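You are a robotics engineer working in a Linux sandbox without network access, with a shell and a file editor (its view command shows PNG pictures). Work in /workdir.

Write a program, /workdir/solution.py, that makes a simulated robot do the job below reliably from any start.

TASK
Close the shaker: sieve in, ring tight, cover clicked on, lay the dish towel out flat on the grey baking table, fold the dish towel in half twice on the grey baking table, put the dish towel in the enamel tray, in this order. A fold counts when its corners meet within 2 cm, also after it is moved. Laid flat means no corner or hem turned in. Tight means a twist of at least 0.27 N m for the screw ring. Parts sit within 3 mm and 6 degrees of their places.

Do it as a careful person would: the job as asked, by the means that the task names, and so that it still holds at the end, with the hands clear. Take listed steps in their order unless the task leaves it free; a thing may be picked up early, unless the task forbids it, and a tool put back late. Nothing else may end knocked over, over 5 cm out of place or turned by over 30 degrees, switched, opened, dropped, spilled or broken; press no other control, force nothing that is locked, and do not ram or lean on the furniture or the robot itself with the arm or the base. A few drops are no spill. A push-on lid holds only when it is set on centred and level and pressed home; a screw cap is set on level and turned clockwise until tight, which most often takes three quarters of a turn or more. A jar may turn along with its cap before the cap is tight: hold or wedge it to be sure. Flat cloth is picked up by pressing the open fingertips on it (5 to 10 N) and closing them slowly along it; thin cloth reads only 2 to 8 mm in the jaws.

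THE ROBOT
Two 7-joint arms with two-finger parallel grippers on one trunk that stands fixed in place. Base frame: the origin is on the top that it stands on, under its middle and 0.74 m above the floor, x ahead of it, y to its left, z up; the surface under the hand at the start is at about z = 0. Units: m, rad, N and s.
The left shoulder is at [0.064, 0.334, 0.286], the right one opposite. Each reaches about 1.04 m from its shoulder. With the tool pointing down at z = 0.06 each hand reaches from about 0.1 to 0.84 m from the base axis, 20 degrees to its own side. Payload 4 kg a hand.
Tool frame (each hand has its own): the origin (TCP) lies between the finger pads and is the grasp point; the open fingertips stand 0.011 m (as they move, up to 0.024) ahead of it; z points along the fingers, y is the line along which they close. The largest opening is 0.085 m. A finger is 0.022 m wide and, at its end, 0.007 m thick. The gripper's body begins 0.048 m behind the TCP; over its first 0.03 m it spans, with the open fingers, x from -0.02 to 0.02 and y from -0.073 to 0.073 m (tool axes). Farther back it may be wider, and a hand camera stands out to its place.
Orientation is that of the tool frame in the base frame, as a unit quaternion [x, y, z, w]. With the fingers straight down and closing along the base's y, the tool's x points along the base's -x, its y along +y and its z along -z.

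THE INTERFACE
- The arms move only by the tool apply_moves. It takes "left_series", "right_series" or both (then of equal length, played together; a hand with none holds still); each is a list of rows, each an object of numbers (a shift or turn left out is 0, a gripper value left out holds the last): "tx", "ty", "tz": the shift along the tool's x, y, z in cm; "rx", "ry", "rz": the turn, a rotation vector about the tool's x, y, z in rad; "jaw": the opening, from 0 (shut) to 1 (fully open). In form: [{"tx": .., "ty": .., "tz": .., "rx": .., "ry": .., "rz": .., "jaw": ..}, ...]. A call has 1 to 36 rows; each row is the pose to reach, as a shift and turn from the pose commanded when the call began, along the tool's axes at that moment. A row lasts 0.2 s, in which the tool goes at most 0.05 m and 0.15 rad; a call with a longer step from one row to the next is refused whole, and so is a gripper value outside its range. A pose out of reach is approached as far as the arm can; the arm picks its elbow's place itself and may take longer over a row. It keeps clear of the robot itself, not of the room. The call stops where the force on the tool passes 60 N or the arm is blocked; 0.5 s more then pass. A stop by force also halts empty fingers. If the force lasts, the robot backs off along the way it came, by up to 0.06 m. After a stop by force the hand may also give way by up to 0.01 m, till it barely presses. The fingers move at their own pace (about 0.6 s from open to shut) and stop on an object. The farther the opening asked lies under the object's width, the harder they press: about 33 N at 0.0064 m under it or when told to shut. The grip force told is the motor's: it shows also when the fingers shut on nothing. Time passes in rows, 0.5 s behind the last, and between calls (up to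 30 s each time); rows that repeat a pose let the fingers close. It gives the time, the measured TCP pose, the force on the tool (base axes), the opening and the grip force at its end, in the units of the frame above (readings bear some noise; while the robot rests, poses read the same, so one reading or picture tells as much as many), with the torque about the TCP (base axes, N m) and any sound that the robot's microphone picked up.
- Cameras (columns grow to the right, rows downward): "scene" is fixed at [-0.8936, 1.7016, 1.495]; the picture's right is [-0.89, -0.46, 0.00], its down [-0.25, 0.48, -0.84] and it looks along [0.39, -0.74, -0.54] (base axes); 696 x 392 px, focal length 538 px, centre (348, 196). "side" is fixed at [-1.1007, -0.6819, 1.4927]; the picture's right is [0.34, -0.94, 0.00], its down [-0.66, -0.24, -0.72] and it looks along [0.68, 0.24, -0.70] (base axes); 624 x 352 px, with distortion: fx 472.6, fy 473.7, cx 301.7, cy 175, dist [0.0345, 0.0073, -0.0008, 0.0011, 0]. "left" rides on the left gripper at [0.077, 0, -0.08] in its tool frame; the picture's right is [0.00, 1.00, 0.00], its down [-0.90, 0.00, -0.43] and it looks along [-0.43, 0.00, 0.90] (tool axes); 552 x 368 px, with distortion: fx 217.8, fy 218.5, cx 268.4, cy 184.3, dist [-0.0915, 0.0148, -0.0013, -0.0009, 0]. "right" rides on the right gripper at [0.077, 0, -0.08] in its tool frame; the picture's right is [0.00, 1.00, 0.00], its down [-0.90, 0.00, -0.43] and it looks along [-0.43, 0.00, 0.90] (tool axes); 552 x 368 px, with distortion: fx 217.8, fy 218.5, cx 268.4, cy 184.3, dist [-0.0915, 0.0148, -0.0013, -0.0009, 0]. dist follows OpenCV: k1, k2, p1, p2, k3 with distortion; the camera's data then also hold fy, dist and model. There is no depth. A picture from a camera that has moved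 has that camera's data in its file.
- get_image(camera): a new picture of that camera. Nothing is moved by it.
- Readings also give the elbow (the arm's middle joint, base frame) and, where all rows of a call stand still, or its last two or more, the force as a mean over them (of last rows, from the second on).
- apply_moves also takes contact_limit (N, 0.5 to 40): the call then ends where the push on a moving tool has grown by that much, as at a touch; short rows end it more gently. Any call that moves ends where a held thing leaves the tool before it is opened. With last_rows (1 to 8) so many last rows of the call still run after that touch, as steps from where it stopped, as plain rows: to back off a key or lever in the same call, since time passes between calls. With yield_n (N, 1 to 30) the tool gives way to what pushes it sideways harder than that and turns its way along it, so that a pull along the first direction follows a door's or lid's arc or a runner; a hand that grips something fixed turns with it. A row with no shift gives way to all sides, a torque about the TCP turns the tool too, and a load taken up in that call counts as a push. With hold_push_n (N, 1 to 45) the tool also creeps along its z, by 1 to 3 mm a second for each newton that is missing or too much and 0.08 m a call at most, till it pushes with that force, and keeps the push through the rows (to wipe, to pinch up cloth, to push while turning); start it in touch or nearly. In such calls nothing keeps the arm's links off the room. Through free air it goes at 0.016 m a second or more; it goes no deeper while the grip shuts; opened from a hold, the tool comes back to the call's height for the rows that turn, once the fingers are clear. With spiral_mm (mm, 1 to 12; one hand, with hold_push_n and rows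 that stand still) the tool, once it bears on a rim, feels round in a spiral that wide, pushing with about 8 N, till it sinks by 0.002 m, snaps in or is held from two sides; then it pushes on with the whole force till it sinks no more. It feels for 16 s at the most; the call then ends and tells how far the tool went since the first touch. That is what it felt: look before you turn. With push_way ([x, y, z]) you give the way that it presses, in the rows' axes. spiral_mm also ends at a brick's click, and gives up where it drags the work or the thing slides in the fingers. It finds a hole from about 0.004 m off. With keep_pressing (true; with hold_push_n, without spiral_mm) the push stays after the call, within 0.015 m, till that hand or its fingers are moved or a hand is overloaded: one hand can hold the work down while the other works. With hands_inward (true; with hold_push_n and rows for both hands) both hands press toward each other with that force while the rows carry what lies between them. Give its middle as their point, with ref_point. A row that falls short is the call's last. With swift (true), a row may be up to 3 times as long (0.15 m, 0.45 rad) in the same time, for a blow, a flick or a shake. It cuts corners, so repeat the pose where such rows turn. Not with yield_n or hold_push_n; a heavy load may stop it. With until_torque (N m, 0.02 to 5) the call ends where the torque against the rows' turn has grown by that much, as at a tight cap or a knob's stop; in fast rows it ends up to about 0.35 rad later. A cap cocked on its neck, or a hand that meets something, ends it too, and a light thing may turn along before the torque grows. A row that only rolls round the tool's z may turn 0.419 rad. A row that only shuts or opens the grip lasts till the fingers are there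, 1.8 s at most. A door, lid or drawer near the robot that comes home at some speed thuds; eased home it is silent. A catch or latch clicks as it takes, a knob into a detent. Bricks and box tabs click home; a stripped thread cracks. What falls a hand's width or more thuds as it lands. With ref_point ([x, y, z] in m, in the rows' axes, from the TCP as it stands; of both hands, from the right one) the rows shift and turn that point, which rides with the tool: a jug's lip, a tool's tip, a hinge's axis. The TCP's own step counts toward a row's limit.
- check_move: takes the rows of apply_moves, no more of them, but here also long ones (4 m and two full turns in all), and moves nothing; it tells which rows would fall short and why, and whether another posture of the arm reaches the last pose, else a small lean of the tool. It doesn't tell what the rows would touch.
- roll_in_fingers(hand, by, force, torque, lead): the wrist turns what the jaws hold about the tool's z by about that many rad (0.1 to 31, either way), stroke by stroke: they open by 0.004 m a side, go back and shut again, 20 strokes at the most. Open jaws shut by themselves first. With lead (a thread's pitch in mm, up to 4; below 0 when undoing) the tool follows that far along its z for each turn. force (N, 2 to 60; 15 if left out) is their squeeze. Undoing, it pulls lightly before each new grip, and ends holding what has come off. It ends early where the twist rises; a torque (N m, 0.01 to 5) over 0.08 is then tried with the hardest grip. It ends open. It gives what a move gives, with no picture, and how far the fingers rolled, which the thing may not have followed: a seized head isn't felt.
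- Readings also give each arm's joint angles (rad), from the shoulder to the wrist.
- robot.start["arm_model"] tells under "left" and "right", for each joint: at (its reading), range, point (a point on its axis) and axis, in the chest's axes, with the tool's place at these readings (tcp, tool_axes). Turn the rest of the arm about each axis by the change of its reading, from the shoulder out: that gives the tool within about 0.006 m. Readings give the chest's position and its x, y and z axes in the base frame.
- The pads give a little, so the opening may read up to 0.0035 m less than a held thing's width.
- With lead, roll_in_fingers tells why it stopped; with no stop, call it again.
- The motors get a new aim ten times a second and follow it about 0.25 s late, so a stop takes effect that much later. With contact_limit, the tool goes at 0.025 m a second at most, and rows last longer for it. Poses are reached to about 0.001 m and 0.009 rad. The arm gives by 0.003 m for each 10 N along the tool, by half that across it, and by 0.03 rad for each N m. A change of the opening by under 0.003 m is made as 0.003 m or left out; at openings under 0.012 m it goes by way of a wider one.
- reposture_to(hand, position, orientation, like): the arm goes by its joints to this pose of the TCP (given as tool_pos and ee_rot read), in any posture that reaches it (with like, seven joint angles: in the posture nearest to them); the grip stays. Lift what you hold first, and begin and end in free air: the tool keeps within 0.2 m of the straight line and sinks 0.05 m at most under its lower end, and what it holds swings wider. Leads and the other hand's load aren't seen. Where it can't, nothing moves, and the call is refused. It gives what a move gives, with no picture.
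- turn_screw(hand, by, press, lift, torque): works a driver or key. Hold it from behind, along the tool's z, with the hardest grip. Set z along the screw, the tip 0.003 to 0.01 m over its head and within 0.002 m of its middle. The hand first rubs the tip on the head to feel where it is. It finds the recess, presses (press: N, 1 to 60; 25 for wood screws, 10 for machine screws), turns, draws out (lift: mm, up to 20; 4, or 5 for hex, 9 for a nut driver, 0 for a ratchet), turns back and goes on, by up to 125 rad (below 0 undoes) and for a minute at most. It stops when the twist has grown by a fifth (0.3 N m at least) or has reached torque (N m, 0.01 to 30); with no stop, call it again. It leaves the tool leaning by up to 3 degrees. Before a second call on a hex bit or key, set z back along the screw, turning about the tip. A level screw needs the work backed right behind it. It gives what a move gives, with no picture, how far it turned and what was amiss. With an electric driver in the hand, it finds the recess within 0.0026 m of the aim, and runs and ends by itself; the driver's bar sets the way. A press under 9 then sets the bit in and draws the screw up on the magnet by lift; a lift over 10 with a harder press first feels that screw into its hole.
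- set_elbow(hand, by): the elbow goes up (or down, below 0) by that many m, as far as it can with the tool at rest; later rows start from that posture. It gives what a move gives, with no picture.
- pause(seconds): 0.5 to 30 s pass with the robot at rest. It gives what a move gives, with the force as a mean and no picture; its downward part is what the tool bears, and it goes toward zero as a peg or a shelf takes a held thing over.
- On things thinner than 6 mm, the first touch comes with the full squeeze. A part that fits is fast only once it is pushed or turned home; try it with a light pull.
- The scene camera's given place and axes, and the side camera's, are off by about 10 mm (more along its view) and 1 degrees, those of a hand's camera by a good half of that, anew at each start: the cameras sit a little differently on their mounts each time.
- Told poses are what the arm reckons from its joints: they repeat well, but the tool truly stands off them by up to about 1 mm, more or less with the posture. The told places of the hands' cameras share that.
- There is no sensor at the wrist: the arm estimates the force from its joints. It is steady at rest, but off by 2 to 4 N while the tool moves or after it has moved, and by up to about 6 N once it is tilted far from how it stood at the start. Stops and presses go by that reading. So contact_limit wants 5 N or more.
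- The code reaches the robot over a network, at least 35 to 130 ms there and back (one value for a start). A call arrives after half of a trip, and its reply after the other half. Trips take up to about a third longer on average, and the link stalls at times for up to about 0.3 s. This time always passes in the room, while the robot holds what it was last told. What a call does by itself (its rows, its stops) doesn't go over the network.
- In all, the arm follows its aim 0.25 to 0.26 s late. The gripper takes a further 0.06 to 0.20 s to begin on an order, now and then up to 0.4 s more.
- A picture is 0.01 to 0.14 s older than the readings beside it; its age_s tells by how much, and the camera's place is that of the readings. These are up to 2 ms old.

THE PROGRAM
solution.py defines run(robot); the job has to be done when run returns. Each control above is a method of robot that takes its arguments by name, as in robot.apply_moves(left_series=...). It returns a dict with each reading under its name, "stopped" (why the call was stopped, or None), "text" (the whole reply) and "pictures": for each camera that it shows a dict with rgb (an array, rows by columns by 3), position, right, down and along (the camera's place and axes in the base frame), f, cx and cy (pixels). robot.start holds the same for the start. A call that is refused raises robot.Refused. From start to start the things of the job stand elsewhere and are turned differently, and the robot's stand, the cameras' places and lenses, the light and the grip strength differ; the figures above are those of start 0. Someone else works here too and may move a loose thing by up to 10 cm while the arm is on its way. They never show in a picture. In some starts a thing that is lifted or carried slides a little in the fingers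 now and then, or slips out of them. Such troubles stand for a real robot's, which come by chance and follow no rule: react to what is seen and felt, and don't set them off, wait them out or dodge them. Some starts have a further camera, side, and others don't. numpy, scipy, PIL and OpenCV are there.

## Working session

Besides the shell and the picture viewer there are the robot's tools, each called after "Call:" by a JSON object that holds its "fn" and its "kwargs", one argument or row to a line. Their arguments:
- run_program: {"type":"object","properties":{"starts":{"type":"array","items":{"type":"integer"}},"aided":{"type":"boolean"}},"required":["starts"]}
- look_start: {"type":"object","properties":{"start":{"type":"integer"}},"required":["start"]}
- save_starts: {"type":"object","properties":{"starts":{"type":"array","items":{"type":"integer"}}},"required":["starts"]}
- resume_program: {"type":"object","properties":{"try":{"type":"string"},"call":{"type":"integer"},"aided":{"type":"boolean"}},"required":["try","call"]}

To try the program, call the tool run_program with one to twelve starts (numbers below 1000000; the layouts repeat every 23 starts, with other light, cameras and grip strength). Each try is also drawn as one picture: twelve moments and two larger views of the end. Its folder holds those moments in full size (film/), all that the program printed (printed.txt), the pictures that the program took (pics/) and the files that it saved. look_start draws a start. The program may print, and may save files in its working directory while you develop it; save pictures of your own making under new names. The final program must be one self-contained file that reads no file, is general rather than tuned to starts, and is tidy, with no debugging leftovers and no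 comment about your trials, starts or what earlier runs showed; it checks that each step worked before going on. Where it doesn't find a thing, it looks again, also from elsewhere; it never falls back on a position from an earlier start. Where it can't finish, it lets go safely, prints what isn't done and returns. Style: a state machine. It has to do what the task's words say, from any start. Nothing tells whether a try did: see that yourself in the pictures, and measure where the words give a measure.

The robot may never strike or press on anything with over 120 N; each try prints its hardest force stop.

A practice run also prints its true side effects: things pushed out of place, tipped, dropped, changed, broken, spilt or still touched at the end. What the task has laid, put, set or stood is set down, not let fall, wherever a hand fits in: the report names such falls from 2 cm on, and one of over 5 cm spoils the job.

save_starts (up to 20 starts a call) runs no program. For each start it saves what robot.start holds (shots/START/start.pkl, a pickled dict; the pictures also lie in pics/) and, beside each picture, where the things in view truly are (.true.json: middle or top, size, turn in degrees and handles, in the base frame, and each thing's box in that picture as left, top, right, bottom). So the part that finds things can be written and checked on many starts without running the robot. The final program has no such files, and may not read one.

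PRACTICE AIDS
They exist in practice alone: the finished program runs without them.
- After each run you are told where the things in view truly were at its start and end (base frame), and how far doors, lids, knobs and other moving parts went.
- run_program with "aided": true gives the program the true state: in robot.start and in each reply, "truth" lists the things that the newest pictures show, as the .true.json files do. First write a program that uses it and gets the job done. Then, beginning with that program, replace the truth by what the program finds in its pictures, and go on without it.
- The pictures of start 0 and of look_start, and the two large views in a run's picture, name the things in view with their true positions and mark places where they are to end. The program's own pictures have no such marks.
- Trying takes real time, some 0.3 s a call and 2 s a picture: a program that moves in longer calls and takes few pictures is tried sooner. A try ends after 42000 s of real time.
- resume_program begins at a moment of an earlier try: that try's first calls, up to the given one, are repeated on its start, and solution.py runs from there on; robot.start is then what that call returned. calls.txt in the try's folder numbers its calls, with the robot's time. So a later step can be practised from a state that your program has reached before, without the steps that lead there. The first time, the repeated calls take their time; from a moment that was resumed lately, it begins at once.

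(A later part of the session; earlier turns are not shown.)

```bash
cd /workdir; cat src/z_main.py; cat dev/hooks.py; cat dev/t.py
```

```text
# ---------------------------------------------------------------- the state machine

State = collections.namedtuple('State', 'action step visits on_failure')


class Job:
    """Each state does one thing and names the next. A failure leads, by way of free hands, to the state's fallback."""

    STEPS = ('sieve in', 'ring tight', 'cover clicked on', 'towel laid flat', 'first fold', 'second fold', 'towel in the tray')

    def __init__(self, robot):
        self.arms = Arms(robot)
        self.eyes = Eyes(self.arms)
        self.shaker = Shaker(self.arms, self.eyes)
        self.spreading = self.folding = None
        self.outline = self.corners = self.hem = self.tray = None   # what was last seen
        self.wiped, self.flaws, self.skew = False, None, 0.0        # flaws: which corners could not be smoothed
        self.visits = collections.Counter()
        self.states = {
            'look round': State(self.look_round, 0, 3, 'look round'),
            'sieve': State(self.sieve, 0, 4, 'sieve'),
            'ring': State(self.ring, 1, 4, 'ring'),
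            'cover': State(self.cover, 2, 4, 'cover'),
            'turn to towel': State(self.turn_to_towel, 3, 3, 'turn to towel'),
            'untangle': State(self.untangle, 3, 6, 'inspect'),
            'inspect': State(self.inspect, 3, 36, 'untangle'),
            'spread': State(self.spread, 3, 12, 'inspect'),
            'inspect corners': State(self.inspect_corners, 3, 20, 'inspect'),
            'wipe': State(self.wipe, 3, 10, 'inspect'),
            'smooth': State(self.smooth, 3, 10, 'inspect'),
            'first fold': State(self.first_fold, 4, 6, 'inspect'),
            'inspect half': State(self.inspect_half, 4, 10, 'inspect'),
            'second fold': State(self.second_fold, 5, 8, 'inspect half'),
            'find tray': State(self.find_tray, 6, 8, 'find tray'),
            'inspect quarter': State(self.inspect_quarter, 5, 10, 'inspect'),
            'put away': State(self.put_away, 6, 8, 'find tray'),
            'inspect tray': State(self.inspect_tray, 6, 4, 'inspect'),
        }

    def run(self, name='look round'):
        while name != 'done':
            state = self.states[name]
            self.visits[name] += 1
            say('STATE', name, 'call', self.arms.calls, 't', self.arms.reading['time'])  # DEV
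            if name in getattr(self, 'stop', ()) or self.arms.reading['time'] > getattr(self, 'until', 1e9): return  # DEV
            if self.visits[name] > state.visits:
                return print('Not done:', ', '.join(self.STEPS[state.step:]))
            try:
                name = state.action()
            except Failed as trouble:
                print(f'{name}: {trouble}')
                say('FAILED', name, trouble)  # DEV
                self.free_hands()
                name = state.on_failure
        print('Done:', ', '.join(self.STEPS))

    def free_hands(self):
        for _ in range(3):
            try:
                return self.spreading.let_go() if self.spreading else self.shaker.recover()
            except Failed as trouble:
                print(f'letting go: {trouble}')
                say('FAILED letting go', trouble)  # DEV

    # -- the shaker

    def look_round(self):
        self.shaker.prepare()
        return 'sieve'

    def sieve(self):
        self.shaker.put_sieve_in()
        return 'ring'

    def ring(self):
        self.shaker.screw_ring_on()
        return 'cover'

    def cover(self):
        self.shaker.click_cover_on()
        ring = RING.solid(self.shaker.can + Z * RING.seat, Z)
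        self.spreading, self.folding = (kind(self.arms, self.eyes, self.shaker.board, [ring]) for kind in (Spreading, Folding))
        return 'turn to towel'

    # -- laying the towel flat

    def turn_to_towel(self):
        self.spreading.take_posture()
        return 'untangle'

    def untangle(self):
        self.wiped, self.flaws = False, None
        self.spreading.untangle(filter(self.spreading.clear, self.outline.tips()) if self.outline else ())
        return 'inspect'

    def inspect(self):
        self.outline = None
        self.outline = self.spreading.survey()
        self.corners = self.outline.rectangle(LONG, SHORT, 0.025, stretch=(0.06, 0.28))
        if self.corners is not None and self.spreading.in_place(self.corners):
            return 'inspect corners'
        self.hem = self.outline.long_hem(self.spreading.clear)
        return 'spread' if self.hem else 'untangle'

    def inspect_corners(self):
        """Corners that lie turned over are wiped open and creased ones smoothed; spreading turns up what is tucked under.

        Spreading also mirrors the towel's skew. The folds make up for a skew one way, and add to it the other way.
        """
        missing, self.skew = self.outline.bluntness(self.corners), skew(self.corners)
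        if missing.max() > 0.025 and not self.wiped:
            return 'wipe'
        if -0.002 - self.patience() < self.skew < 0.018 + self.patience():
            if self.flaws is None:
                return 'smooth'
            if not self.flaws.any() and self.outline.rectangle(LONG, SHORT, 0.017) is not None:
                return 'first fold'
        tips = [Tip(corner - out * gap, out, PI / 2) for corner, out, gap in zip(self.corners, outward(self.corners), missing)]
        lacks = missing if self.flaws is None else missing + self.flaws
        self.hem = tips[:2] if lacks[:2].sum() < lacks[2:].sum() else tips[2:]
        return 'spread'

    def patience(self):
        """The longer the work takes, the more is let pass."""
        return 0.0015 * max(0, self.visits['spread'] - 4)

    def spread(self):
        self.wiped, self.flaws = False, None
        self.spreading.spread(self.hem, self.outline.centre)
        return 'inspect'

    def wipe(self):
        self.wiped, self.flaws = True, None
        for corner, out, missing in zip(self.corners, outward(self.corners), self.outline.bluntness(self.corners)):
            if missing > 0.025:
                self.spreading.wipe(corner, out, missing)
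        return 'inspect'

    def smooth(self):
        """The far right corner will end on top of the others, where nothing holds it down."""
        spots, most = list(zip(self.corners, outward(self.corners))), 0.0125 + self.patience()
        far, near = (self.spreading.smooth(zip(HANDS, hem), most) for hem in (spots[1::-1], spots[2:]))
        self.flaws = np.array([corner.lack > most for corner in (far['right'], far['left'], near['left'], near['right'])])
        self.flaws[0] |= far['right'].height > most / 2
        return 'inspect'

    # -- folding it and putting it away

    def first_fold(self):
        self.folding.first_fold(self.outline, self.corners)
        return 'inspect half'

    def see_packet(self, long, short, height):
        self.outline = self.folding.survey(height)
        self.corners = self.outline.rectangle(long, short, 0.019)
        if self.corners is None:
            raise Failed('the corners do not meet')

    def inspect_half(self):
        self.see_packet(SHORT + 0.004, LONG / 2 - 0.01, 0.004)
        return 'second fold'

    def second_fold(self):
        self.folding.second_fold(self.corners)
        return 'find tray'

    def find_tray(self):
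        self.tray = self.folding.find_tray()
        return 'inspect quarter'

    def inspect_quarter(self):
        self.see_packet(LONG / 2, SHORT / 2, 0.008)
        return 'put away'

    def put_away(self):
        self.folding.put_away(self.corners, self.tray)
        return 'inspect tray'

    def inspect_tray(self):
        if not self.folding.lies_in(self.tray):
            raise Failed('the towel does not lie inside the tray')
        return 'done'


def run(robot):
    Job(robot).run()
def keep(arms, camera, picture, cam=None, tag=''):
    name='p%03d%s'%(arms.calls,camera[0])
    d=dict(picture); d['last']={k:v for k,v in arms.reading.items() if k not in('pictures','arm_model')}; d['truth']=arms.truth; d['cam']=camera
    if cam: d['mount']=cam.mount.copy(); d['grey']=cam.grey
    pickle.dump(d,open(name+'.pkl','wb'))
    cv2.imwrite(name+tag+'.png',picture['rgb'][:,:,::-1])
    if not tag: say(arms.calls,'pic',name)
def thing(arms,name):
    if not isinstance(name,str): name={'can':'shaker can','sieve':'sieve top','ring':'screw ring','cover':'dust cover'}[name.name]
    t=next((t for t in arms.truth or [] if t['name']==name),None)
    return t and {k:v for k,v in t.items() if k in('centre','tilt','own_corners','lies_open','yaw')}
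    
def corners(arms):
    return np.array(thing(arms,'dish towel')['own_corners'])
def gaps(arms,tag):
    t=thing(arms,'dish towel')
    if not t: return say('GAPS',tag,'unseen')
    c=np.array(t['own_corners']); D=lambda i,j:int(1000*norm(c[i]-c[j]))
    say('GAPS',tag,' '.join('(%d %d %d)'%tuple(np.round(p*1000)) for p in c),'01:%d 32:%d 03:%d 12:%d 02:%d 13:%d'%(D(0,1),D(3,2),D(0,3),D(1,2),D(0,2),D(1,3)),t.get('lies_open'))
def snap(eyes,tag,hands=HANDS):
    for h in hands:
        p=eyes.arms.call('get_image',camera=h)['pictures'][h]; keep(eyes.arms,h,p,eyes.cameras.get(h),tag)
    gaps(eyes.arms,tag)
def lowest(arms):
    t=thing(arms,'dish towel')
    if not t: return 'unseen'
    c=np.array(t['own_corners']); return 'true', int(c[:,2].argmin()), c[c[:,2].argmin()].tolist()
def draw(arms,o):
    p=o.plan; im=cv2.applyColorMap(np.clip((p.dye+0.2)*200,0,255).astype(np.uint8),cv2.COLORMAP_TURBO)
    for q,tr in zip(((o.points-p.origin)*1000).astype(int),o.true): im[q[0],q[1]]=255*tr
    t=thing(arms,'dish towel')
    for i,c in enumerate(t['own_corners'] if t else []):
        q=((np.array(c)-p.origin)*1000).astype(int); cv2.circle(im,(int(q[1]),int(q[0])),2,(255,0,255),-1)
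    for tip in o.tips():
        q=((tip.place-p.origin)*1000).astype(int); r=(q+tip.out*30).astype(int); cv2.line(im,(int(q[1]),int(q[0])),(int(r[1]),int(r[0])),(255,255,255) if tip.angle<1.9 else (0,0,0),2)
    cv2.imwrite('p%03dmap.png'%arms.calls,im[::-1,::-1]); gaps(arms,'survey')
def start_no(): return int(os.getcwd().split('start')[-1])
def setup(robot):
    job=Job(robot); arms,eyes,sh=job.arms,job.eyes,job.shaker; f='/workdir/dev/state_%d.pkl'%start_no()
    if not os.path.exists(f):
        sh.prepare()
        pickle.dump(({h:(c.mount,c.grey) for h,c in eyes.cameras.items()},sh.can,[RING.solid(*sh.loose[RING])] if RING in sh.loose else []),open(f,'wb'))
    cams,can,red=pickle.load(open(f,'rb'))
    job.spreading,job.folding=[k(arms,eyes,Board(vec(0.135,0.16,0,0.1,0.125)),red) for k in (Spreading,Folding)]
    for h in HANDS: eyes.cameras[h].mount,eyes.cameras[h].grey=cams[h]
    return job
def peek(eyes,hand='left'):
    eyes.arms.call('get_image',camera=hand); return corners(eyes.arms)
def mm(v): return np.round(np.array(v)*1000).astype(int).tolist()
def restore(robot,run):
    import glob
    job=Job(robot); arms,eyes=job.arms,job.eyes
    for h in HANDS:
        d=pickle.load(open(sorted(glob.glob('/workdir/runs/%s/p*%s.pkl'%(run,h[0])))[-1],'rb'))
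        eyes.cameras[h].mount,eyes.cameras[h].grey=d['mount'],d['grey']
    job.spreading,job.folding=[k(arms,eyes,Board(vec(0.135,0.16,0,0.1,0.125)),[RING.solid(vec(0.196,0.125,0.087),Z)]) for k in (Spreading,Folding)]
    return job
def nearest_corner(arms,corner,out):
    t=thing(arms,'dish towel')
    if not t: return None
    c=np.array(t['own_corners']); i=int(norm(c-corner).argmin()); return 'c%d'%i, 'd', mm((corner-c[i])@out), 'z', mm(c[i,2])
def second(self, corners):
    arms, along = self.arms, unit(corners[2] - corners[1])
    out, points = np.cross(along, Z), {'left': corners[2] - along * 0.032, 'right': corners[1] + along * 0.038}
    spots = {h: (points[h] - out * 0.013, down(heading(along)+PI*(h=='left')), out) for h in HANDS}
    middle, both = self.take_up(spots, 0.0018, 0.04, push=8, clearance=0.005, step=0.002, anchored=True)
    inset, beside = 0.032, (middle - corners[1]) @ along
    goal = unit(corners[3] - corners[0]); turn = wrapped(heading(goal) - heading(along))
    edge, inside = corners[0] + goal * beside, np.cross(goal, Z)
    say('EDGE', mm(edge))
    def key(s,z,lean,**k): return both(edge + inside * s, z, turn, leaning(-inside, lean),**k)
    arms.go(both(middle - out * 0.035, 0.04, 0), both(middle - out * 0.11, 0.1, turn / 2), key(0.155,0.1,0.2), soft=3)
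    arms.go(key(0.1,0.055,0.3), step=0.02); snap(self.eyes, 'a', ['right'])
    arms.go(key(0.06,0.022,0.4), step=0.012); snap(self.eyes, 'b', ['right'])
    arms.go(key(0.045,0.016,0.4), step=0.008); snap(self.eyes, 'c', ['right'])
    arms.go(key(0.032,0.016,0.4), step=0.008); snap(self.eyes, 'd')
    arms.leave({**key(0.032,0.022,0.4,width=0.05), 'rows': 3}); snap(self.eyes, 'open')
    arms.leave({h: to(arms.place(h) + Z * 0.06) for h in HANDS})
def run(robot):
    job=restore(robot,'068_start4')
    for _ in range(3):
        job.inspect_half()
        try: second(job.folding, job.corners); break
        except Failed as e: say('FAILED',e)
    job.folding.survey(0.008)
```

```bash
cd /workdir; cat src/a_base.py; cat src/e_sight.py
```

```text
"""Close a shaker, then lay out, fold and put away a dish towel, with two arms and their hand cameras."""
import collections
import contextlib
import itertools
import math
import os, pickle, time  # DEV

import cv2
import numpy as np
from scipy.interpolate import CubicHermiteSpline
from scipy.ndimage import gaussian_filter1d, minimum_filter1d
from scipy.optimize import least_squares
from scipy.spatial.transform import Rotation as Rot

PI = math.pi
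X, Y, Z = np.eye(3)
HANDS = ('left', 'right')
SIDE = {'left': 1, 'right': -1}
OTHER = {'left': 'right', 'right': 'left'}
SHOULDER = {h: np.array([0.06, 0.33 * SIDE[h], 0.286]) for h in HANDS}
OPEN = 0.085                    # widest opening of the jaws
LOOK_DOWN = 0.44                # pitch of a hand whose camera looks straight down
WALL_X, WALL_Y = 0.73, -0.925
CUPBOARD_X, CUPBOARD_Z = 0.405, 0.745
_log = []  # DEV
def say(*a):  # DEV
    if not _log: _log.append(open('log.txt', 'a', buffering=1))  # DEV
    print(*[np.round(x, 4).tolist() if isinstance(x, (np.ndarray, float)) else x for x in a], file=_log[0])  # DEV


class Failed(Exception):
    """A step did not work out; the state machine decides what follows."""


class Parted(Failed):
    """A move ended because something that the fingers touched has left them."""


# ---------------------------------------------------------------- geometry

def vec(*values):
    return np.array(values, float)


def norm(v):
    return np.linalg.norm(v, axis=-1)


def unit(v):
    return np.asarray(v, float) / np.maximum(norm(v), 1e-12)[..., None]


def turned(rotvec):
    return Rot.from_rotvec(rotvec).as_matrix()


def at_height(p, z):
    return vec(p[0], p[1], z)


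def heading(v):
    return math.atan2(v[1], v[0])


def wrapped(angle, period=2 * PI):
    return (angle + period / 2) % period - period / 2


def down(yaw, pitch=0.0):
    """Fingers down. At yaw pi the camera is on the +x side; pitch leans the fingers toward the camera."""
    return turned(Z * yaw) @ np.diag([-1.0, 1.0, -1.0]) @ turned(Y * pitch)


def inward(hand, pitch, swing=0.0):
    """Fingers leaning toward the other arm with the camera beneath; swing points them toward +x."""
    return down(PI + SIDE[hand] * (PI / 2 + swing), -pitch)


def tip_ahead(width):
    """How far the fingertips stand ahead of the TCP at an opening."""
    return 0.011 + 0.013 * (1 - (width / OPEN) ** 2)


def to(position=None, axes=None, width=None):
    """One hand's part of a key pose; what is left out stays as it is."""
    return None if position is None else np.array(position, float), axes, width


def hand_spheres(position, axes, width):
    """Centres and radii of spheres that stand for the fingers, the gripper, its camera and the wrist."""
    tip, half = tip_ahead(width), width / 2
    finger = [(half + 0.0035, tip - 0.003, 0.003), (half + 0.005, tip - 0.016, 0.005),
              (half + 0.009, tip - 0.034, 0.008), (0.6 * half + 0.036, -0.06, 0.013)]
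    balls = [(x * max(0.004, 0.011 - r), y * s, z, r) for y, z, r in finger for x in (-1, 1) for s in (-1, 1)]
    balls += [(0, 0, -0.075, 0.03), (0, 0, -0.11, 0.042), (0, 0, -0.2, 0.05), (0, 0, -0.31, 0.055),
              (0.077, 0, -0.085, 0.025), (0.06, 0, -0.17, 0.04)]
    balls = np.array(balls)
    return position + balls[:, :3] @ axes.T, balls[:, 3]


def room_clearance(position, axes):
    """Distance of a hand's body from the table, the walls and the cupboard."""
    centres, radii = hand_spheres(position, axes, 0.04)
    x, y, z = centres[-10:].T
    cupboard = np.hypot(np.maximum(CUPBOARD_X - x, 0), np.maximum(CUPBOARD_Z - z, 0))
    return (np.min([cupboard, WALL_X - x, y - WALL_Y, z], axis=0) - radii[-10:]).min()


# ---------------------------------------------------------------- motion

class Chain:
    """Kinematics of one arm, used to choose plain elbow-up postures."""

    def __init__(self, start, hand):
        model, chest = start['arm_model'][hand], np.array(start['chest position'])
        self.at, self.range = np.array(model['at']), np.array(model['range'])
        self.points, self.axes = np.array(model['point']) + chest, unit(model['axis'])
        self.tcp = np.array(model['tcp']) + chest
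        self.tool = Rot.from_matrix(np.array(model['tool_axes']).T).as_matrix()

    def forward(self, joints):
        axes, shift = np.eye(3), np.zeros(3)
        for point, step in zip(self.points, turned(self.axes * (joints - self.at)[:, None])):
            shift, axes = shift + axes @ (point - step @ point), axes @ step
        return axes @ self.tcp + shift, axes @ self.tool

    def posture(self, position, axes):
        def misfit(joints):
            p, r = self.forward(joints)
            return np.r_[(p - position) * 10, Rot.from_matrix(r.T @ axes).as_rotvec() * 3,
                         joints * [0, 0.002, 0.02, 0, 0.004, 0, 0.002]]

        low, high = self.range[:, 0] + 0.05, self.range[:, 1] - 0.05
        low[5] = 0.05
        base = heading(position - self.points[0]) * self.axes[0][2]
        seeds = [np.clip([base, 0.5, 0, 1.6, 0, 1.0, roll], low + 0.01, high - 0.01) for roll in (0, 2, -2)]
        return min((least_squares(misfit, q, bounds=(low, high)) for q in seeds), key=lambda fit: fit.cost).x


class Arms:
    """Moves both hands through key poses given in the base frame, and keeps the newest readings."""

    def __init__(self, robot):
        self.robot, self.reading = robot, robot.start
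        self.calls, self.truth = 0, robot.start.get('truth')  # DEV
        if 'arm_model' not in robot.start: robot.start['arm_model'] = pickle.load(open('/workdir/shots/0/start.pkl', 'rb'))['arm_model']; robot.start.setdefault('chest position', [0, 0, 0.2858])  # DEV
        self.chain = {h: Chain(robot.start, h) for h in HANDS}

    def place(self, hand):
        return np.array(self.reading[hand + '_tool_pos'])

    def axes(self, hand):
        return Rot.from_quat(self.reading[hand + '_ee_rot']).as_matrix()

    def width(self, hand):
        return self.reading[hand + '_gripper_width']

    def force(self, hand):
        return np.array(self.reading[hand + '_force'])

    def call(self, control, **arguments):
        t0 = time.time(); self.calls += 1  # DEV
        try:
            reply = getattr(self.robot, control)(**arguments)
        except self.robot.Refused as refusal:
            say(self.calls, control, 'REFUSED', refusal)  # DEV
            raise Failed(f'{control} was refused: {refusal}') from None
        if 'left_tool_pos' in reply:
            self.reading = reply
            say(self.calls, control[:5], 't=%.1f(%d)' % (reply['time'], time.time() - t0), *['%s %s F%s w%.4f g%d' % (h[0], np.round(self.place(h), 4).tolist(), reply[h + '_force'], self.width(h), reply[h + '_gripper_force']) for h in HANDS if h + '_series' in arguments or arguments.get('hand') == h])  # DEV
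            [say('    |', l[:200]) for l in reply['text'].split('\n') if not l.startswith(('time:', 'left_', 'right_', 'chest', 'left joints', 'right joints', 'stops so'))]  # DEV
        if control == 'check_move' and 'short' in reply['text']: say(self.calls, 'check', reply['text'][:150])  # DEV
        if reply.get('truth'): self.truth = reply['truth']  # DEV
        return reply

    def series(self, hand, poses):
        """Rows for apply_moves that lead through these poses."""
        origin, frame = self.place(hand), self.axes(hand)
        rows = []
        for position, axes, width in poses:
            change = np.r_[frame.T @ (position - origin) * 100, Rot.from_matrix(frame.T @ axes).as_rotvec()]
            rows.append(dict(zip(('tx', 'ty', 'tz', 'rx', 'ry', 'rz'), change.tolist())))
            if width is not None:
                rows[-1]['jaw'] = float(np.clip(width / OPEN, 0, 1))
        return rows

    def path(self, keys, step, soft):
        """One pose per row and hand. Corners are rounded over `soft` rows, else the ends are eased."""
        hands = [h for h in HANDS if any(h in key for key in keys)]
        now = {h: (self.place(h), self.axes(h)) for h in hands}
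        poses = {h: [] for h in hands}
        for index, key in enumerate(keys):
            legs, count = {}, key.get('rows', 1)
            for h in hands:
                (p, r), (q, s, width) = now[h], key.get(h, to())
                now[h] = q, s = p if q is None else q, r if s is None else s
                legs[h] = p, r, q - p, Rot.from_matrix(r.T @ s).as_rotvec(), width
                count = max(count, math.ceil(max(norm(q - p) / step, norm(legs[h][3]) / 0.135)))
            shares = [1.0] * count
            if not soft and count >= 3 and index == len(keys) - 1:
                shares[-1:] = [0.7, 0.3]
            if not soft and count >= 3 and index == 0:
                shares[:1] = [0.3, 0.7]
            for u in np.cumsum(shares) / sum(shares):
                for h, (p, r, shift, turn, width) in legs.items():
                    poses[h].append((p + shift * u, r @ turned(turn * u), width))
        for h in hands if soft else ():
            padded = [(self.place(h), self.axes(h), None)] * (soft - 1) + poses[h] + poses[h][-1:] * (soft - 1)
            windows = [padded[i:i + soft] for i in range(len(padded) - soft + 1)]
            poses[h] = [(np.mean([p for p, _, _ in w], axis=0),
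                         Rot.from_matrix([r for _, r, _ in w]).mean().as_matrix(), w[0][2]) for w in windows]
        return poses

    def go(self, *keys, step=0.046, soft=0, **options):
        """Move through key poses, each a dict of hand: to(...), with 'rows' for its least duration."""
        poses = self.path(keys, step, soft)
        for h, rows in poses.items():
            least = min(0.008, room_clearance(self.place(h), self.axes(h)) - 0.002)
            if min(room_clearance(p, r) for p, r, _ in rows) < least:
                raise Failed(f'the {h} hand would come too near the furniture')
        count = len(next(iter(poses.values())))
        size = math.ceil(count / math.ceil(count / 36))
        for first in range(0, count, size):
            rows = {h + '_series': self.series(h, poses[h][first:first + size]) for h in poses}
            reply = self.call('apply_moves', **rows, **options)
            if 'out of reach' in reply['text']:
                raise Failed('a pose was out of reach')
            if reply['stopped'] and 'as was asked' not in reply['text']:
                raise (Parted if 'left the tool' in reply['text'] else Failed)(reply['stopped'])
            if reply['stopped']:
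                break
        return reply

    def move(self, hand, *keys, **options):
        return self.go(*[{hand: key} for key in keys], **options)

    def grip(self, hand, width, rows=2):
        return self.go({hand: to(width=width), 'rows': rows})

    def leave(self, key, **options):
        """Move to one key pose with fingers that are not meant to keep what they touch."""
        for _ in range(3):
            try:
                return self.go(key, **options)
            except Parted:
                pass
        return self.go(key, **options)

    def settle(self, hand, position, axes):
        """Take out what is left of the arm's following error."""
        if norm((self.place(hand) - position)[:2]) > 0.0005:
            self.go({hand: to(position, axes), 'rows': 2})

    def feel(self, hand, shift, limit=6):
        """Move slowly until the hand or its load touches something; tells whether it did."""
        return bool(self.move(hand, to(self.place(hand) + shift), step=0.004, contact_limit=limit)['stopped'])

    def reaches(self, hand, *keys):
        poses = self.path([{hand: key} for key in keys], 1.0, 0)[hand]
        if min(room_clearance(p, r) for p, r, _ in poses) < 0.008:
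            return False
        poses = poses[::-1][::math.ceil(len(poses) / 12)][::-1] if len(poses) > 36 else poses
        return 'fall short' not in self.call('check_move', **{hand + '_series': self.series(hand, poses)})['text']

    def reposture(self, hand, position, axes):
        position = np.array(position, float)
        self.call('reposture_to', hand=hand, position=position.tolist(),
                  orientation=Rot.from_matrix(axes).as_quat().tolist(),
                  like=self.chain[hand].posture(position, axes).tolist())

    def travel(self, hand, position, axes, width=None):
        """Go through free air: straight if the arm can, else by its joints."""
        if self.reaches(hand, to(position, axes, width)):
            self.move(hand, to(position, axes, width))
        else:
            self.reposture(hand, position, axes)
            if width is not None:
                self.grip(hand, width)



# ---------------------------------------------------------------- seeing the towel and the tray

LONG, SHORT = 0.49, 0.337       # the towel's sides
Tip = collections.namedtuple('Tip', 'place out angle')
Corner = collections.namedtuple('Corner', 'crease height lack')


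def disc(radius):
    return cv2.getStructuringElement(cv2.MORPH_ELLIPSE, (2 * radius + 1,) * 2)


def skew(corners):
    """How far a four-sided shape leans: the shift of its second end, toward the robot, against the first."""
    sides = np.roll(corners, -1, axis=0) - corners
    return (sides[0] - sides[2]) @ unit(sides[1] - sides[3]) / 2


def dye(view):
    """How much of the towel's red each pixel shows; wood and enamel, which are yellow too, show none."""
    return view.redness - np.maximum(view.yellowness, 0) * 0.8


class Plan:
    """Views joined into a map of a level plane, with a pixel to the millimetre (rows along x, columns along y)."""

    def __init__(self, views, centre, reach, solids=(), height=0.002):
        self.origin = vec(centre[0] - reach[0], centre[1] - reach[1], height)
        cells = np.moveaxis(np.mgrid[:int(2000 * reach[0]), :int(2000 * reach[1])], 0, -1)
        points = self.world(cells)
        self.dye, self.level, self.yellow, best = (np.zeros(cells.shape[:2], np.float32) for _ in range(4))
        for view in views:
            coarse = view.project(self.world(np.moveaxis(np.mgrid[1.5:len(cells):4, 1.5:cells.shape[1]:4], 0, -1)))
            pixels = cv2.resize(coarse.astype(np.float32), None, fx=4, fy=4)[:len(cells), :cells.shape[1]]
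            pixels = np.pad(pixels, [(0, n - m) for n, m in zip(cells.shape, pixels.shape)], 'edge')
            sharpness = (sample(view.clear(solids, 4), pixels) > 0.99) * (view.place[2] - height) / norm(points - view.place) ** 3
            better = sharpness > best
            for target, image in ((self.dye, dye(view)), (self.level, view.level), (self.yellow, view.yellowness)):
                target[better] = sample(image, pixels)[better]
            best = np.maximum(best, sharpness)
        self.seen = best > 0

    def world(self, cells):
        return self.origin + np.concatenate([cells * 0.001, np.zeros(np.shape(cells)[:-1] + (1,))], axis=-1)

    def at(self, image, points):
        return sample(image.astype(np.float32), (points - self.origin)[..., 1::-1] * 1000)

    def grain(self, points, way):
        """How well the checks round these points run along and across a direction, from -1 to 1."""
        smooth = cv2.GaussianBlur(self.dye, (0, 0), 1.5)
        slope = (cv2.Sobel(smooth, -1, 0, 1) + 1j * cv2.Sobel(smooth, -1, 1, 0)) * np.exp(-1j * heading(way))
        power = np.abs(slope) ** 2 * cv2.erode(self.seen.astype(np.uint8), disc(5))
        fit, misfit = (self.at(cv2.blur(power * wave(4 * np.angle(slope)), (36, 36)), points) for wave in (np.cos, np.sin))
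        return fit / (np.hypot(fit, misfit) + 1e-3)

    def towel(self):
        """The cells that the towel covers: its checks, with the pale stripes between them closed."""
        dyed = self.dye > np.maximum(0.1, 0.45 * cv2.dilate(self.dye, disc(3)))
        dyed = cv2.morphologyEx(dyed.astype(np.uint8), cv2.MORPH_OPEN, np.ones((3, 3)))
        dyed &= cv2.dilate((self.dye > 0.45).astype(np.uint8), disc(16))
        patches = blobs(cv2.morphologyEx(dyed, cv2.MORPH_CLOSE, disc(9)), 6000)
        if not patches:
            raise Failed('the towel is not in view')
        return patches[0]


class Outline:
    """The edge of the towel on a plan, as points in order round it."""

    def __init__(self, plan):
        self.plan, self.mask = plan, plan.towel()
        cells = max(cv2.findContours(self.mask.astype(np.uint8), cv2.RETR_EXTERNAL, cv2.CHAIN_APPROX_NONE)[0], key=len)
        self.area, cells = cv2.contourArea(cells) * 1e-6, cells[:, 0, ::-1]
        self.points = plan.world(cells) * [1, 1, 0]
        self.true = cv2.erode(plan.seen.astype(np.uint8), disc(4), borderValue=0)[tuple(cells.T)] > 0
        self.centre = plan.world(np.argwhere(self.mask).mean(axis=0)) * [1, 1, 0]

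    def line(self, start, end):
        """The straight piece of edge near a stretch: a point on it, and its direction."""
        along = unit(end - start)
        offsets = self.points[self.true] - start
        near = (0 < offsets @ along) & (offsets @ along < norm(end - start)) & (np.abs(offsets @ np.cross(Z, along)) < 0.02)
        if near.sum() < 25:
            raise Failed("the towel's edge is not in view")
        dx, dy, x, y = cv2.fitLine((offsets[near, :2] * 1000).astype(np.float32), cv2.DIST_L1, 0, 0.01, 0.01).ravel()
        return start + vec(x, y, 0) / 1000, vec(dx, dy, 0) * np.sign(vec(dx, dy, 0) @ along)

    def corner(self, tip, first, second, stretch):
        """Where the edges that leave a tip in about these directions meet, as judged from a stretch of them."""
        for _ in range(2):
            (p, first), (q, second) = (self.line(tip + way * stretch[0], tip + way * stretch[1]) for way in (first, second))
            if abs(first @ second) > 0.9:
                raise Failed('the towel has no corner there')
            tip = p + first * np.linalg.solve(np.c_[first[:2], -second[:2]], (q - p)[:2])[0]
        return tip

    def tips(self):
        """Where the outline comes to a point: the place, the way it points and its angle."""
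        ring, found = gaussian_filter1d(self.points, 3, axis=0, mode='wrap'), []
        back, ahead = (unit(np.roll(ring, shift, axis=0) - ring) for shift in (26, -26))
        angles, out = np.arccos(np.clip((back * ahead).sum(axis=1), -1, 1)), -unit(back + ahead)
        convex = self.plan.at(self.mask, ring - out * 0.01) > self.plan.at(self.mask, ring + out * 0.01)
        angles[~convex | ~minimum_filter1d(self.true, 21, mode='wrap')] = PI
        for i in np.flatnonzero((angles == minimum_filter1d(angles, 51, mode='wrap')) & (angles < 2.5)):
            found.append(Tip(self.points[i], out[i], angles[i]))
        return found

    def long_hem(self, usable=bool):
        """The two tips that are likeliest to be the ends of an uncovered long hem; None if there are none."""
        found = []
        for first, second in itertools.combinations(filter(usable, self.tips()), 2):
            way, length = second.place - first.place, norm(second.place - first.place)
            if LONG - 0.075 < length < LONG + 0.025:
                line, inside = first.place + np.linspace(0.08, 0.92, 16)[:, None] * way, unit(np.cross(Z, way))
                inside *= np.sign(inside @ (self.centre - first.place))
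                straight = self.plan.grain(line + inside * 0.028, way).mean()
                bare = 1 - self.plan.at(self.mask, line - inside * 0.02).mean()
                blunt = sum(max(0, tip.angle - 1.75) for tip in (first, second))
                found.append((straight + 0.5 * bare - blunt - 6 * abs(length - LONG), first, second))
                say('hem', first.place, second.place, 'len %.3f straight %.2f bare %.2f blunt %.2f -> %.2f' % (length, straight, bare, blunt, found[-1][0]))  # DEV
        score, *ends = max(found, key=lambda hem: hem[0], default=[0])
        return ends if score > 0.25 else None

    def corners(self, stretch):
        """The corners of a four-sided towel, anticlockwise, beginning with a long side that runs toward +y or +x."""
        centre, size, angle = cv2.minAreaRect((self.points[:, :2] * 1000).astype(np.float32))
        along = turned(Z * (math.radians(angle) + PI / 2 * (size[1] > size[0])))[:, 0]
        along *= np.sign(along @ (0.5, 1, 0))
        across = np.cross(Z, along)
        return np.array([self.corner((vec(*centre, 0) + along * a * max(size) / 2 + across * b * min(size) / 2) / 1000,
                                     -along * a, -across * b, stretch) for a, b in ((-1, -1), (1, -1), (1, 1), (-1, 1))])

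    def bluntness(self, corners):
        return np.array([norm(self.points - corner).min() for corner in corners])

    def nose(self, corner, out):
        """How far the edge reaches out beyond a corner, and how broad the cloth is just short of there."""
        offsets = self.points[self.true & (norm(self.points - corner) < 0.09)] - corner
        if not len(offsets):
            raise Failed("the towel's corner is not in view")
        reach = (offsets @ out).max()
        return reach, np.ptp(offsets[offsets @ out > reach - 0.004] @ np.cross(Z, out))

    def rectangle(self, long, short, slack, stretch=(0.022, 0.11)):
        """The corners, if the towel is a straight-sided rectangle of this size within the slack; else None."""
        try:
            corners = self.corners(stretch)
        except Failed:
            return None
        sides = np.roll(corners, -1, axis=0) - corners
        points = self.points[self.true & (norm(self.points[:, None] - corners).min(axis=1) > 0.05)]
        bulge = np.abs(np.einsum('psk,sk->ps', points[:, None] - corners, unit(np.cross(Z, sides)))).min(axis=1).max()
        say('RECT', mm(corners[:, :2]), 'sides', mm(norm(sides)), 'bulge', mm(bulge), 'skew', mm(skew(corners)), 'blunt', mm(self.bluntness(corners)))  # DEV
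        return corners if max(*np.abs(norm(sides) - (long, short) * 2), bulge, abs(skew(corners)) / 2) < slack else None

    def middle(self, start, end):
        """The point of the edge halfway between two corners."""
        halfway = (start + end) / 2
        point, along = self.line(halfway - unit(end - start) * 0.07, halfway + unit(end - start) * 0.07)
        return point + along * ((halfway - point) @ along)


class Tray:
    """The enamel tray, found as a rectangle of its size that is creamier than the table."""

    HALF, RIM = vec(0.155, 0.125), 0.028

    def __init__(self, views):
        plan, cell = Plan(views, (0.2, -0.62), (0.264, 0.3), height=self.RIM), 3
        cream = np.clip((cv2.blur(plan.yellow, (5, 5)) - np.percentile(plan.yellow[plan.seen], 40)) / 0.025 - 1, -1, 1)
        votes = (cream * (plan.seen & ~cv2.dilate((plan.dye > 0.15).astype(np.uint8), disc(12)).astype(bool)))[::cell, ::cell]
        grid, fits = np.moveaxis(np.mgrid[-80:81, -80:81], 0, -1) * cell * 0.001, []
        for yaw in np.radians(np.arange(-90, 90, 2)):
            beyond = (np.abs(grid @ turned(Z * yaw)[:2, :2]) - self.HALF).max(axis=-1)
            band = (np.clip(-beyond / 0.002, -1, 1) * (np.abs(beyond) < 0.03)).astype(np.float32)
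            score = cv2.filter2D(votes, -1, band, borderType=cv2.BORDER_CONSTANT) / np.abs(band).sum()
            fits.append((score.max(), yaw, np.array(np.unravel_index(score.argmax(), score.shape))))
        score, yaw, place = max(fits, key=lambda fit: fit[0])
        self.centre, self.axes = plan.world(place * cell) * [1, 1, 0], turned(Z * yaw)
        say('TRAY', self.centre, round(math.degrees(yaw)), float(score))  # DEV
        if score < 0.45:
            raise Failed('the tray is not in view')

    def beyond(self, points):
        """How far points lie outside the rim (below 0: inside)."""
        return (np.abs((points - self.centre) @ self.axes)[..., :2] - self.HALF).max(axis=-1)


def red_patch(view, solids=()):
    """Where the towel lies as one view shows it, as points of the table; None if it does not show."""
    red = cv2.morphologyEx(((dye(view) > 0.45) * view.clear(solids)).astype(np.uint8), cv2.MORPH_OPEN, np.ones((2, 2)))
    for patch in blobs(cv2.morphologyEx(red, cv2.MORPH_CLOSE, disc(6)), 300)[:2]:
        points = view.on_plane(pixels_of(patch), 0.02) * [1, 1, 0]
        x, y, _ = np.median(points, axis=0)
        if -0.07 < x < WALL_X and WALL_Y < y < 0.47:
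            return points
    return None
```

```bash
cd /workdir; sed -n '/^class Folding/,/def find_tray/p' /tmp/src_078/f_towel.py; echo ------; diff /tmp/src_075/f_towel.py /tmp/src_078/f_towel.py; echo -----; sed -n '/^class Folding/,/def find_tray/p' /tmp/src_068/f_towel.py
```

```text
class Folding(Towel):
    """Folds the towel by lifting it along a middle line and laying it down again, and draws it into the tray."""

    OVER_TRAY = [to(position, down(yaw * PI), OPEN)
                 for position, yaw in (((0.2, -0.63, 0.31), 0.8), ((0.36, -0.6, 0.33), 1), ((0.2, -0.74, 0.3), 0.6))]

    def sharpen(self):
        """A ridge with a flat top props the jaws open and lets its inner layer drop: squeeze it askew till it folds."""
        arms, held = self.arms, self.fingertips()

        def key(width, lean, rows=1):
            rise = Z * (width / 2 + 0.007) * abs(math.sin(lean))
            return {'rows': rows, **{h: holding(point + rise, leaning(axes[:, 1], lean) @ axes, width)
                                     for h, (point, axes) in held.items()}}

        for lean in (0.5, -0.5, 0.65, -0.65):
            held = {h: held[h] for h in held if arms.width(h) > 0.008}
            if not held:
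                return
            for step in (key(0.032, 0), key(0.032, lean), key(0.012, lean, 2), key(0, lean, 3), key(0, 0)):
                arms.leave(step)
            snap(self.eyes, 'sharp', list(held))  # DEV

    def fingertips(self):
        return {h: (self.arms.place(h) + self.arms.axes(h)[:, 2] * tip_ahead(0), self.arms.axes(h)) for h in HANDS}

    def grip_line(self, ends, axes, width, clearance, thinnest):
        """Pinch the towel up across a line, at both its ends; ends gives the point on the edge for each hand."""
        outs = {h: unit(ends[h] - ends[OTHER[h]]) for h in HANDS}
        self.pinch({h: (ends[h] - outs[h] * 0.017, axes[h], outs[h]) for h in HANDS}, width, 10, clearance)
        self.arms.leave({**{h: to(self.arms.place(h) + Z * 0.009, width=0) for h in HANDS}, 'rows': 4})
        self.sharpen()
        self.check_layers(HANDS, thinnest, 0.008)

    def fold(self, depth, end, turn, way, leans, lowest):
        """Lift the gripped line, turn it, and lay the towel down along `way` so that the line comes to `end`."""
        arms, run, held = self.arms, depth + 0.1, self.fingertips()
        middle, start = sum(point for point, _ in held.values()) / 2, end - way * run

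        def both(place, z, share, turn=turn, width=0, back=0.0):
            spin, tilts = turned(Z * turn), {h: leaning(way, lean * share) for h, lean in zip(HANDS, leans)}
            return {h: holding(at_height(place + spin @ (point - middle), z) + tilts[h][:, 2] * back, tilts[h] @ spin @ axes, width)
                    for h, (point, axes) in held.items()}

        shares = np.linspace(0, 1, 2 + int(abs(turn) / 0.4))
        arms.go(both(middle, depth * 0.8, 0, 0),
                *[both(middle + (start - middle) * u, depth + 0.028, 0.3 * u, turn * u) for u in shares], soft=3)
        self.check_hold(*HANDS)
        snap(self.eyes, 'apex')  # DEV
        steps = trailing(depth, run - 0.015, lowest) + [(run, lowest)]
        arms.go(*[both(start + way * along, up, np.clip(along / (run - 0.015), 0.3, 1)) for along, up in steps], soft=3)
        self.check_hold(*HANDS)
        snap(self.eyes, 'landed', ['right'])  # DEV
        arms.leave({**both(end, 0.018, 1, width=0.025), 'rows': 2})
        arms.leave(both(end + way * 0.01, 0.02, 0.6, width=None, back=0.06))

    def first_fold(self, outline, corners):
        """The short hems come together; the crease ends up on the left."""
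        ends = {'left': outline.middle(*corners[:2]), 'right': outline.middle(*corners[2:])}
        back, far = unit(ends['right'] - ends['left']), ends['left'][0]
        off_the_wall = {'left': np.interp(far, (0.65, 0.7), (0.25, 0.6)), 'right': np.interp(far, (0.65, 0.7), (0, 0.55))}
        self.grip_line(ends, {h: leaning(back, off_the_wall[h]) @ down(heading(back)) for h in HANDS}, 0.046, 0.003, THINNEST)
        self.fold(LONG / 2 - 0.012, vec(0.46, 0.13, 0), -heading(-back), Y, (0.6, 0.6), 0.013)

    def second_fold(self, outline, corners, skew):
        """The long hems come together, with the crease on the right. A skew towel's upper layer lies off the middle."""
        left, right = sorted((outline.middle(*corners[:2]), outline.middle(*corners[2:])), key=lambda end: -end[1])
        ends = {'left': left + X * 0.001, 'right': right + X * (0.002 + 0.35 * skew)}
        yaw, way = heading(ends['left'] - ends['right']), unit(vec(0.1, -1, 0))
        self.grip_line(ends, dict.fromkeys(HANDS, down(yaw)), 0.078, 0.006, 0.0028)
        self.fold(SHORT / 2 - 0.015, vec(0.44, -0.06, 0), wrapped(heading(way) - PI / 2 - yaw), way, (0.7, 0.9), 0.009)

    def find_tray(self):
------
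28c28
< def trailing(depth, run):
---
> def trailing(depth, run, lowest=0.013):
33c33
<     return [*zip(drawn + lying + pull * np.arcsinh(hanging / pull), np.hypot(hanging, pull) - pull), (run, 0.013)]
---
>     return [*zip(drawn + lying + pull * np.arcsinh(hanging / pull), np.hypot(hanging, pull) - pull), (run, lowest)]
157c157
<         arms, widths = self.arms, [width] * 2 + list(np.arange(width - 0.01, 0.012, -0.01)) + [0]
---
>         arms, widths = self.arms, [width] * 3 + list(np.arange(width - 0.01, 0.012, -0.01)) + [0]
324c324
<             found[hand] = Corner(corner + out * (own_reach - max(height, 0.004)), height, breadths.min())
---
>             found[hand] = Corner(corner + out * (own_reach - max(height, 0.004)), height, max(breadths.min() / 2, -own_reach))
342,344c342,344
<     def smooth(self, corners, bluntest):
<         """Take the creases out of two corners, one for each hand; tells how many stay blunt, as one turned under does."""
<         spots, blunt = dict(corners), {}
---
>     def smooth(self, corners, most):
>         """Take the creases out of two corners, one for each hand, if they stand up or lack more than `most`."""
>         spots, seen = dict(corners), {}
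346,348c346,347
<             seen = self.size_up(spots)
<             blunt.update({h: corner.breadth > bluntest and corner.height < 0.006 for h, corner in seen.items()})
<             creased = {h: (corner.crease, spots[h][1]) for h, corner in seen.items() if blunt[h] or corner.height > 0.004}
---
>             seen.update(self.size_up(spots))
>             creased = {h: (seen[h].crease, out) for h, (_, out) in spots.items() if seen[h].lack > most or seen[h].height > 0.0045}
353c352
<         return sum(blunt.values())
---
>         return seen
370a370,389
>     def sharpen(self):
>         """A ridge with a flat top props the jaws open and lets its inner layer drop: squeeze it askew till it folds."""
>         arms, held = self.arms, self.fingertips()
> 
>         def key(width, lean, rows=1):
>             rise = Z * (width / 2 + 0.007) * abs(math.sin(lean))
>             return {'rows': rows, **{h: holding(point + rise, leaning(axes[:, 1], lean) @ axes, width)
>                                      for h, (point, axes) in held.items()}}
> 
>         for lean in (0.5, -0.5, 0.65, -0.65):
>             held = {h: held[h] for h in held if arms.width(h) > 0.008}
>             if not held:
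>                 return
>             for step in (key(0.032, 0), key(0.032, lean), key(0.012, lean, 2), key(0, lean, 3), key(0, 0)):
>                 arms.leave(step)
>             snap(self.eyes, 'sharp', list(held))  # DEV
> 
>     def fingertips(self):
>         return {h: (self.arms.place(h) + self.arms.axes(h)[:, 2] * tip_ahead(0), self.arms.axes(h)) for h in HANDS}
> 
375,376c394,396
<         self.arms.leave({h: to(self.arms.place(h) + Z * 0.015) for h in HANDS})
<         self.check_layers(HANDS, thinnest, 0.018)
---
>         self.arms.leave({**{h: to(self.arms.place(h) + Z * 0.009, width=0) for h in HANDS}, 'rows': 4})
>         self.sharpen()
>         self.check_layers(HANDS, thinnest, 0.008)
378c398
<     def fold(self, depth, end, turn, way, lean):
---
>     def fold(self, depth, end, turn, way, leans, lowest):
380,381c400
<         arms, run = self.arms, depth + 0.085
<         held = {h: (arms.place(h) + arms.axes(h)[:, 2] * tip_ahead(0), arms.axes(h)) for h in HANDS}
---
>         arms, run, held = self.arms, depth + 0.1, self.fingertips()
385,386c404,405
<             spin, tilt = turned(Z * turn), leaning(way, lean * share)
<             return {h: holding(at_height(place + spin @ (point - middle), z) + tilt[:, 2] * back, tilt @ spin @ axes, width)
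---
>             spin, tilts = turned(Z * turn), {h: leaning(way, lean * share) for h, lean in zip(HANDS, leans)}
>             return {h: holding(at_height(place + spin @ (point - middle), z) + tilts[h][:, 2] * back, tilts[h] @ spin @ axes, width)
394c413,414
<         arms.go(*[both(start + way * along, up, max(0.3, along / run)) for along, up in trailing(depth, run)], soft=3)
---
>         steps = trailing(depth, run - 0.015, lowest) + [(run, lowest)]
>         arms.go(*[both(start + way * along, up, np.clip(along / (run - 0.015), 0.3, 1)) for along, up in steps], soft=3)
397c417
<         arms.leave({**both(end, 0.013 + 0.006 * lean, 1, width=0.025), 'rows': 2})
---
>         arms.leave({**both(end, 0.018, 1, width=0.025), 'rows': 2})
406c426
<         self.fold(LONG / 2 - 0.012, vec(0.46, 0.13, 0), -heading(-back), Y, 0.6)
---
>         self.fold(LONG / 2 - 0.012, vec(0.46, 0.13, 0), -heading(-back), Y, (0.6, 0.6), 0.013)
408,409c428,429
<     def second_fold(self, outline, corners):
<         """The long hems come together, with the crease on the right. The far half, which lands on top, needs less cloth."""
---
>     def second_fold(self, outline, corners, skew):
>         """The long hems come together, with the crease on the right. A skew towel's upper layer lies off the middle."""
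411c431
<         ends = {'left': left + X * 0.001, 'right': right + X * 0.005}
---
>         ends = {'left': left + X * 0.001, 'right': right + X * (0.002 + 0.35 * skew)}
413,414c433,434
<         self.grip_line(ends, dict.fromkeys(HANDS, down(yaw)), 0.069, 0.006, 0.0028)
<         self.fold(SHORT / 2 - 0.015, vec(0.44, -0.045, 0), wrapped(heading(way) - PI / 2 - yaw), way, 0.7)
---
>         self.grip_line(ends, dict.fromkeys(HANDS, down(yaw)), 0.078, 0.006, 0.0028)
>         self.fold(SHORT / 2 - 0.015, vec(0.44, -0.06, 0), wrapped(heading(way) - PI / 2 - yaw), way, (0.7, 0.9), 0.009)
-----
class Folding(Towel):
    """Folds the towel by lifting it along a middle line and laying it down again, and draws it into the tray."""

    OVER_TRAY = [to(position, down(yaw * PI), OPEN)
                 for position, yaw in (((0.2, -0.63, 0.31), 0.8), ((0.36, -0.6, 0.33), 1), ((0.2, -0.74, 0.3), 0.6))]

    def grip_line(self, ends, axes, width, clearance, thickness):
        """Pinch the towel up across a line, at both its ends; ends gives the point on the edge for each hand."""
        outs = {h: unit(ends[h] - ends[OTHER[h]]) for h in HANDS}
        self.pinch({h: (ends[h] - outs[h] * 0.017, axes[h], outs[h]) for h in HANDS}, width, 10, clearance)
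        self.check_layers(HANDS, *thickness)

    def fold(self, depth, end, turn, way, lean):
        """Lift the gripped line, turn it, and lay the towel down along `way` so that the line comes to `end`."""
        arms, run = self.arms, depth + 0.085
        held = {h: (arms.place(h) + arms.axes(h)[:, 2] * tip_ahead(0), arms.axes(h)) for h in HANDS}
        middle, start = sum(point for point, _ in held.values()) / 2, end - way * run

        def both(place, z, share, turn=turn, width=0, back=0.0):
            spin, tilt = turned(Z * turn), leaning(way, lean * share)
            return {h: holding(at_height(place + spin @ (point - middle), z) + tilt[:, 2] * back, tilt @ spin @ axes, width)
                    for h, (point, axes) in held.items()}

        shares = np.linspace(0, 1, 2 + int(abs(turn) / 0.4))
        arms.go(both(middle, depth * 0.8, 0, 0),
                *[both(middle + (start - middle) * u, depth + 0.028, 0.3 * u, turn * u) for u in shares], soft=3)
        self.check_hold(*HANDS)
        snap(self.eyes, 'apex')  # DEV
        arms.go(*[both(start + way * along, up, max(0.3, along / run)) for along, up in trailing(depth, run)], soft=3)
        self.check_hold(*HANDS)
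        snap(self.eyes, 'landed', ['right'])  # DEV
        arms.leave({**both(end, 0.013 + 0.006 * lean, 1, width=0.025), 'rows': 2})
        arms.leave(both(end + way * 0.01, 0.02, 0.6, width=None, back=0.06))

    def first_fold(self, outline, corners):
        """The short hems come together; the crease ends up on the left."""
        ends = {'left': outline.middle(*corners[:2]), 'right': outline.middle(*corners[2:])}
        back, far = unit(ends['right'] - ends['left']), ends['left'][0]
        off_the_wall = {'left': np.interp(far, (0.65, 0.7), (0.25, 0.6)), 'right': np.interp(far, (0.65, 0.7), (0, 0.55))}
        self.grip_line(ends, {h: leaning(back, off_the_wall[h]) @ down(heading(back)) for h in HANDS}, 0.046, 0.003, (0.001, 0.006))
        self.fold(LONG / 2 - 0.012, vec(0.46, 0.13, 0), -heading(-back), Y, 0.6)

    def second_fold(self, outline, corners):
        """The long hems come together, with the crease on the right. The far half, which lands on top, needs less cloth."""
        left, right = sorted((outline.middle(*corners[:2]), outline.middle(*corners[2:])), key=lambda end: -end[1])
        ends = {'left': left + X * 0.001, 'right': right + X * 0.005}
        yaw, way = heading(ends['left'] - ends['right']), unit(vec(0.1, -1, 0))
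        self.grip_line(ends, dict.fromkeys(HANDS, down(yaw)), 0.069, 0.006, (0.0028, 0.009))
        self.fold(SHORT / 2 - 0.015, vec(0.44, -0.045, 0), wrapped(heading(way) - PI / 2 - yaw), way, 0.7)

    def find_tray(self):
```

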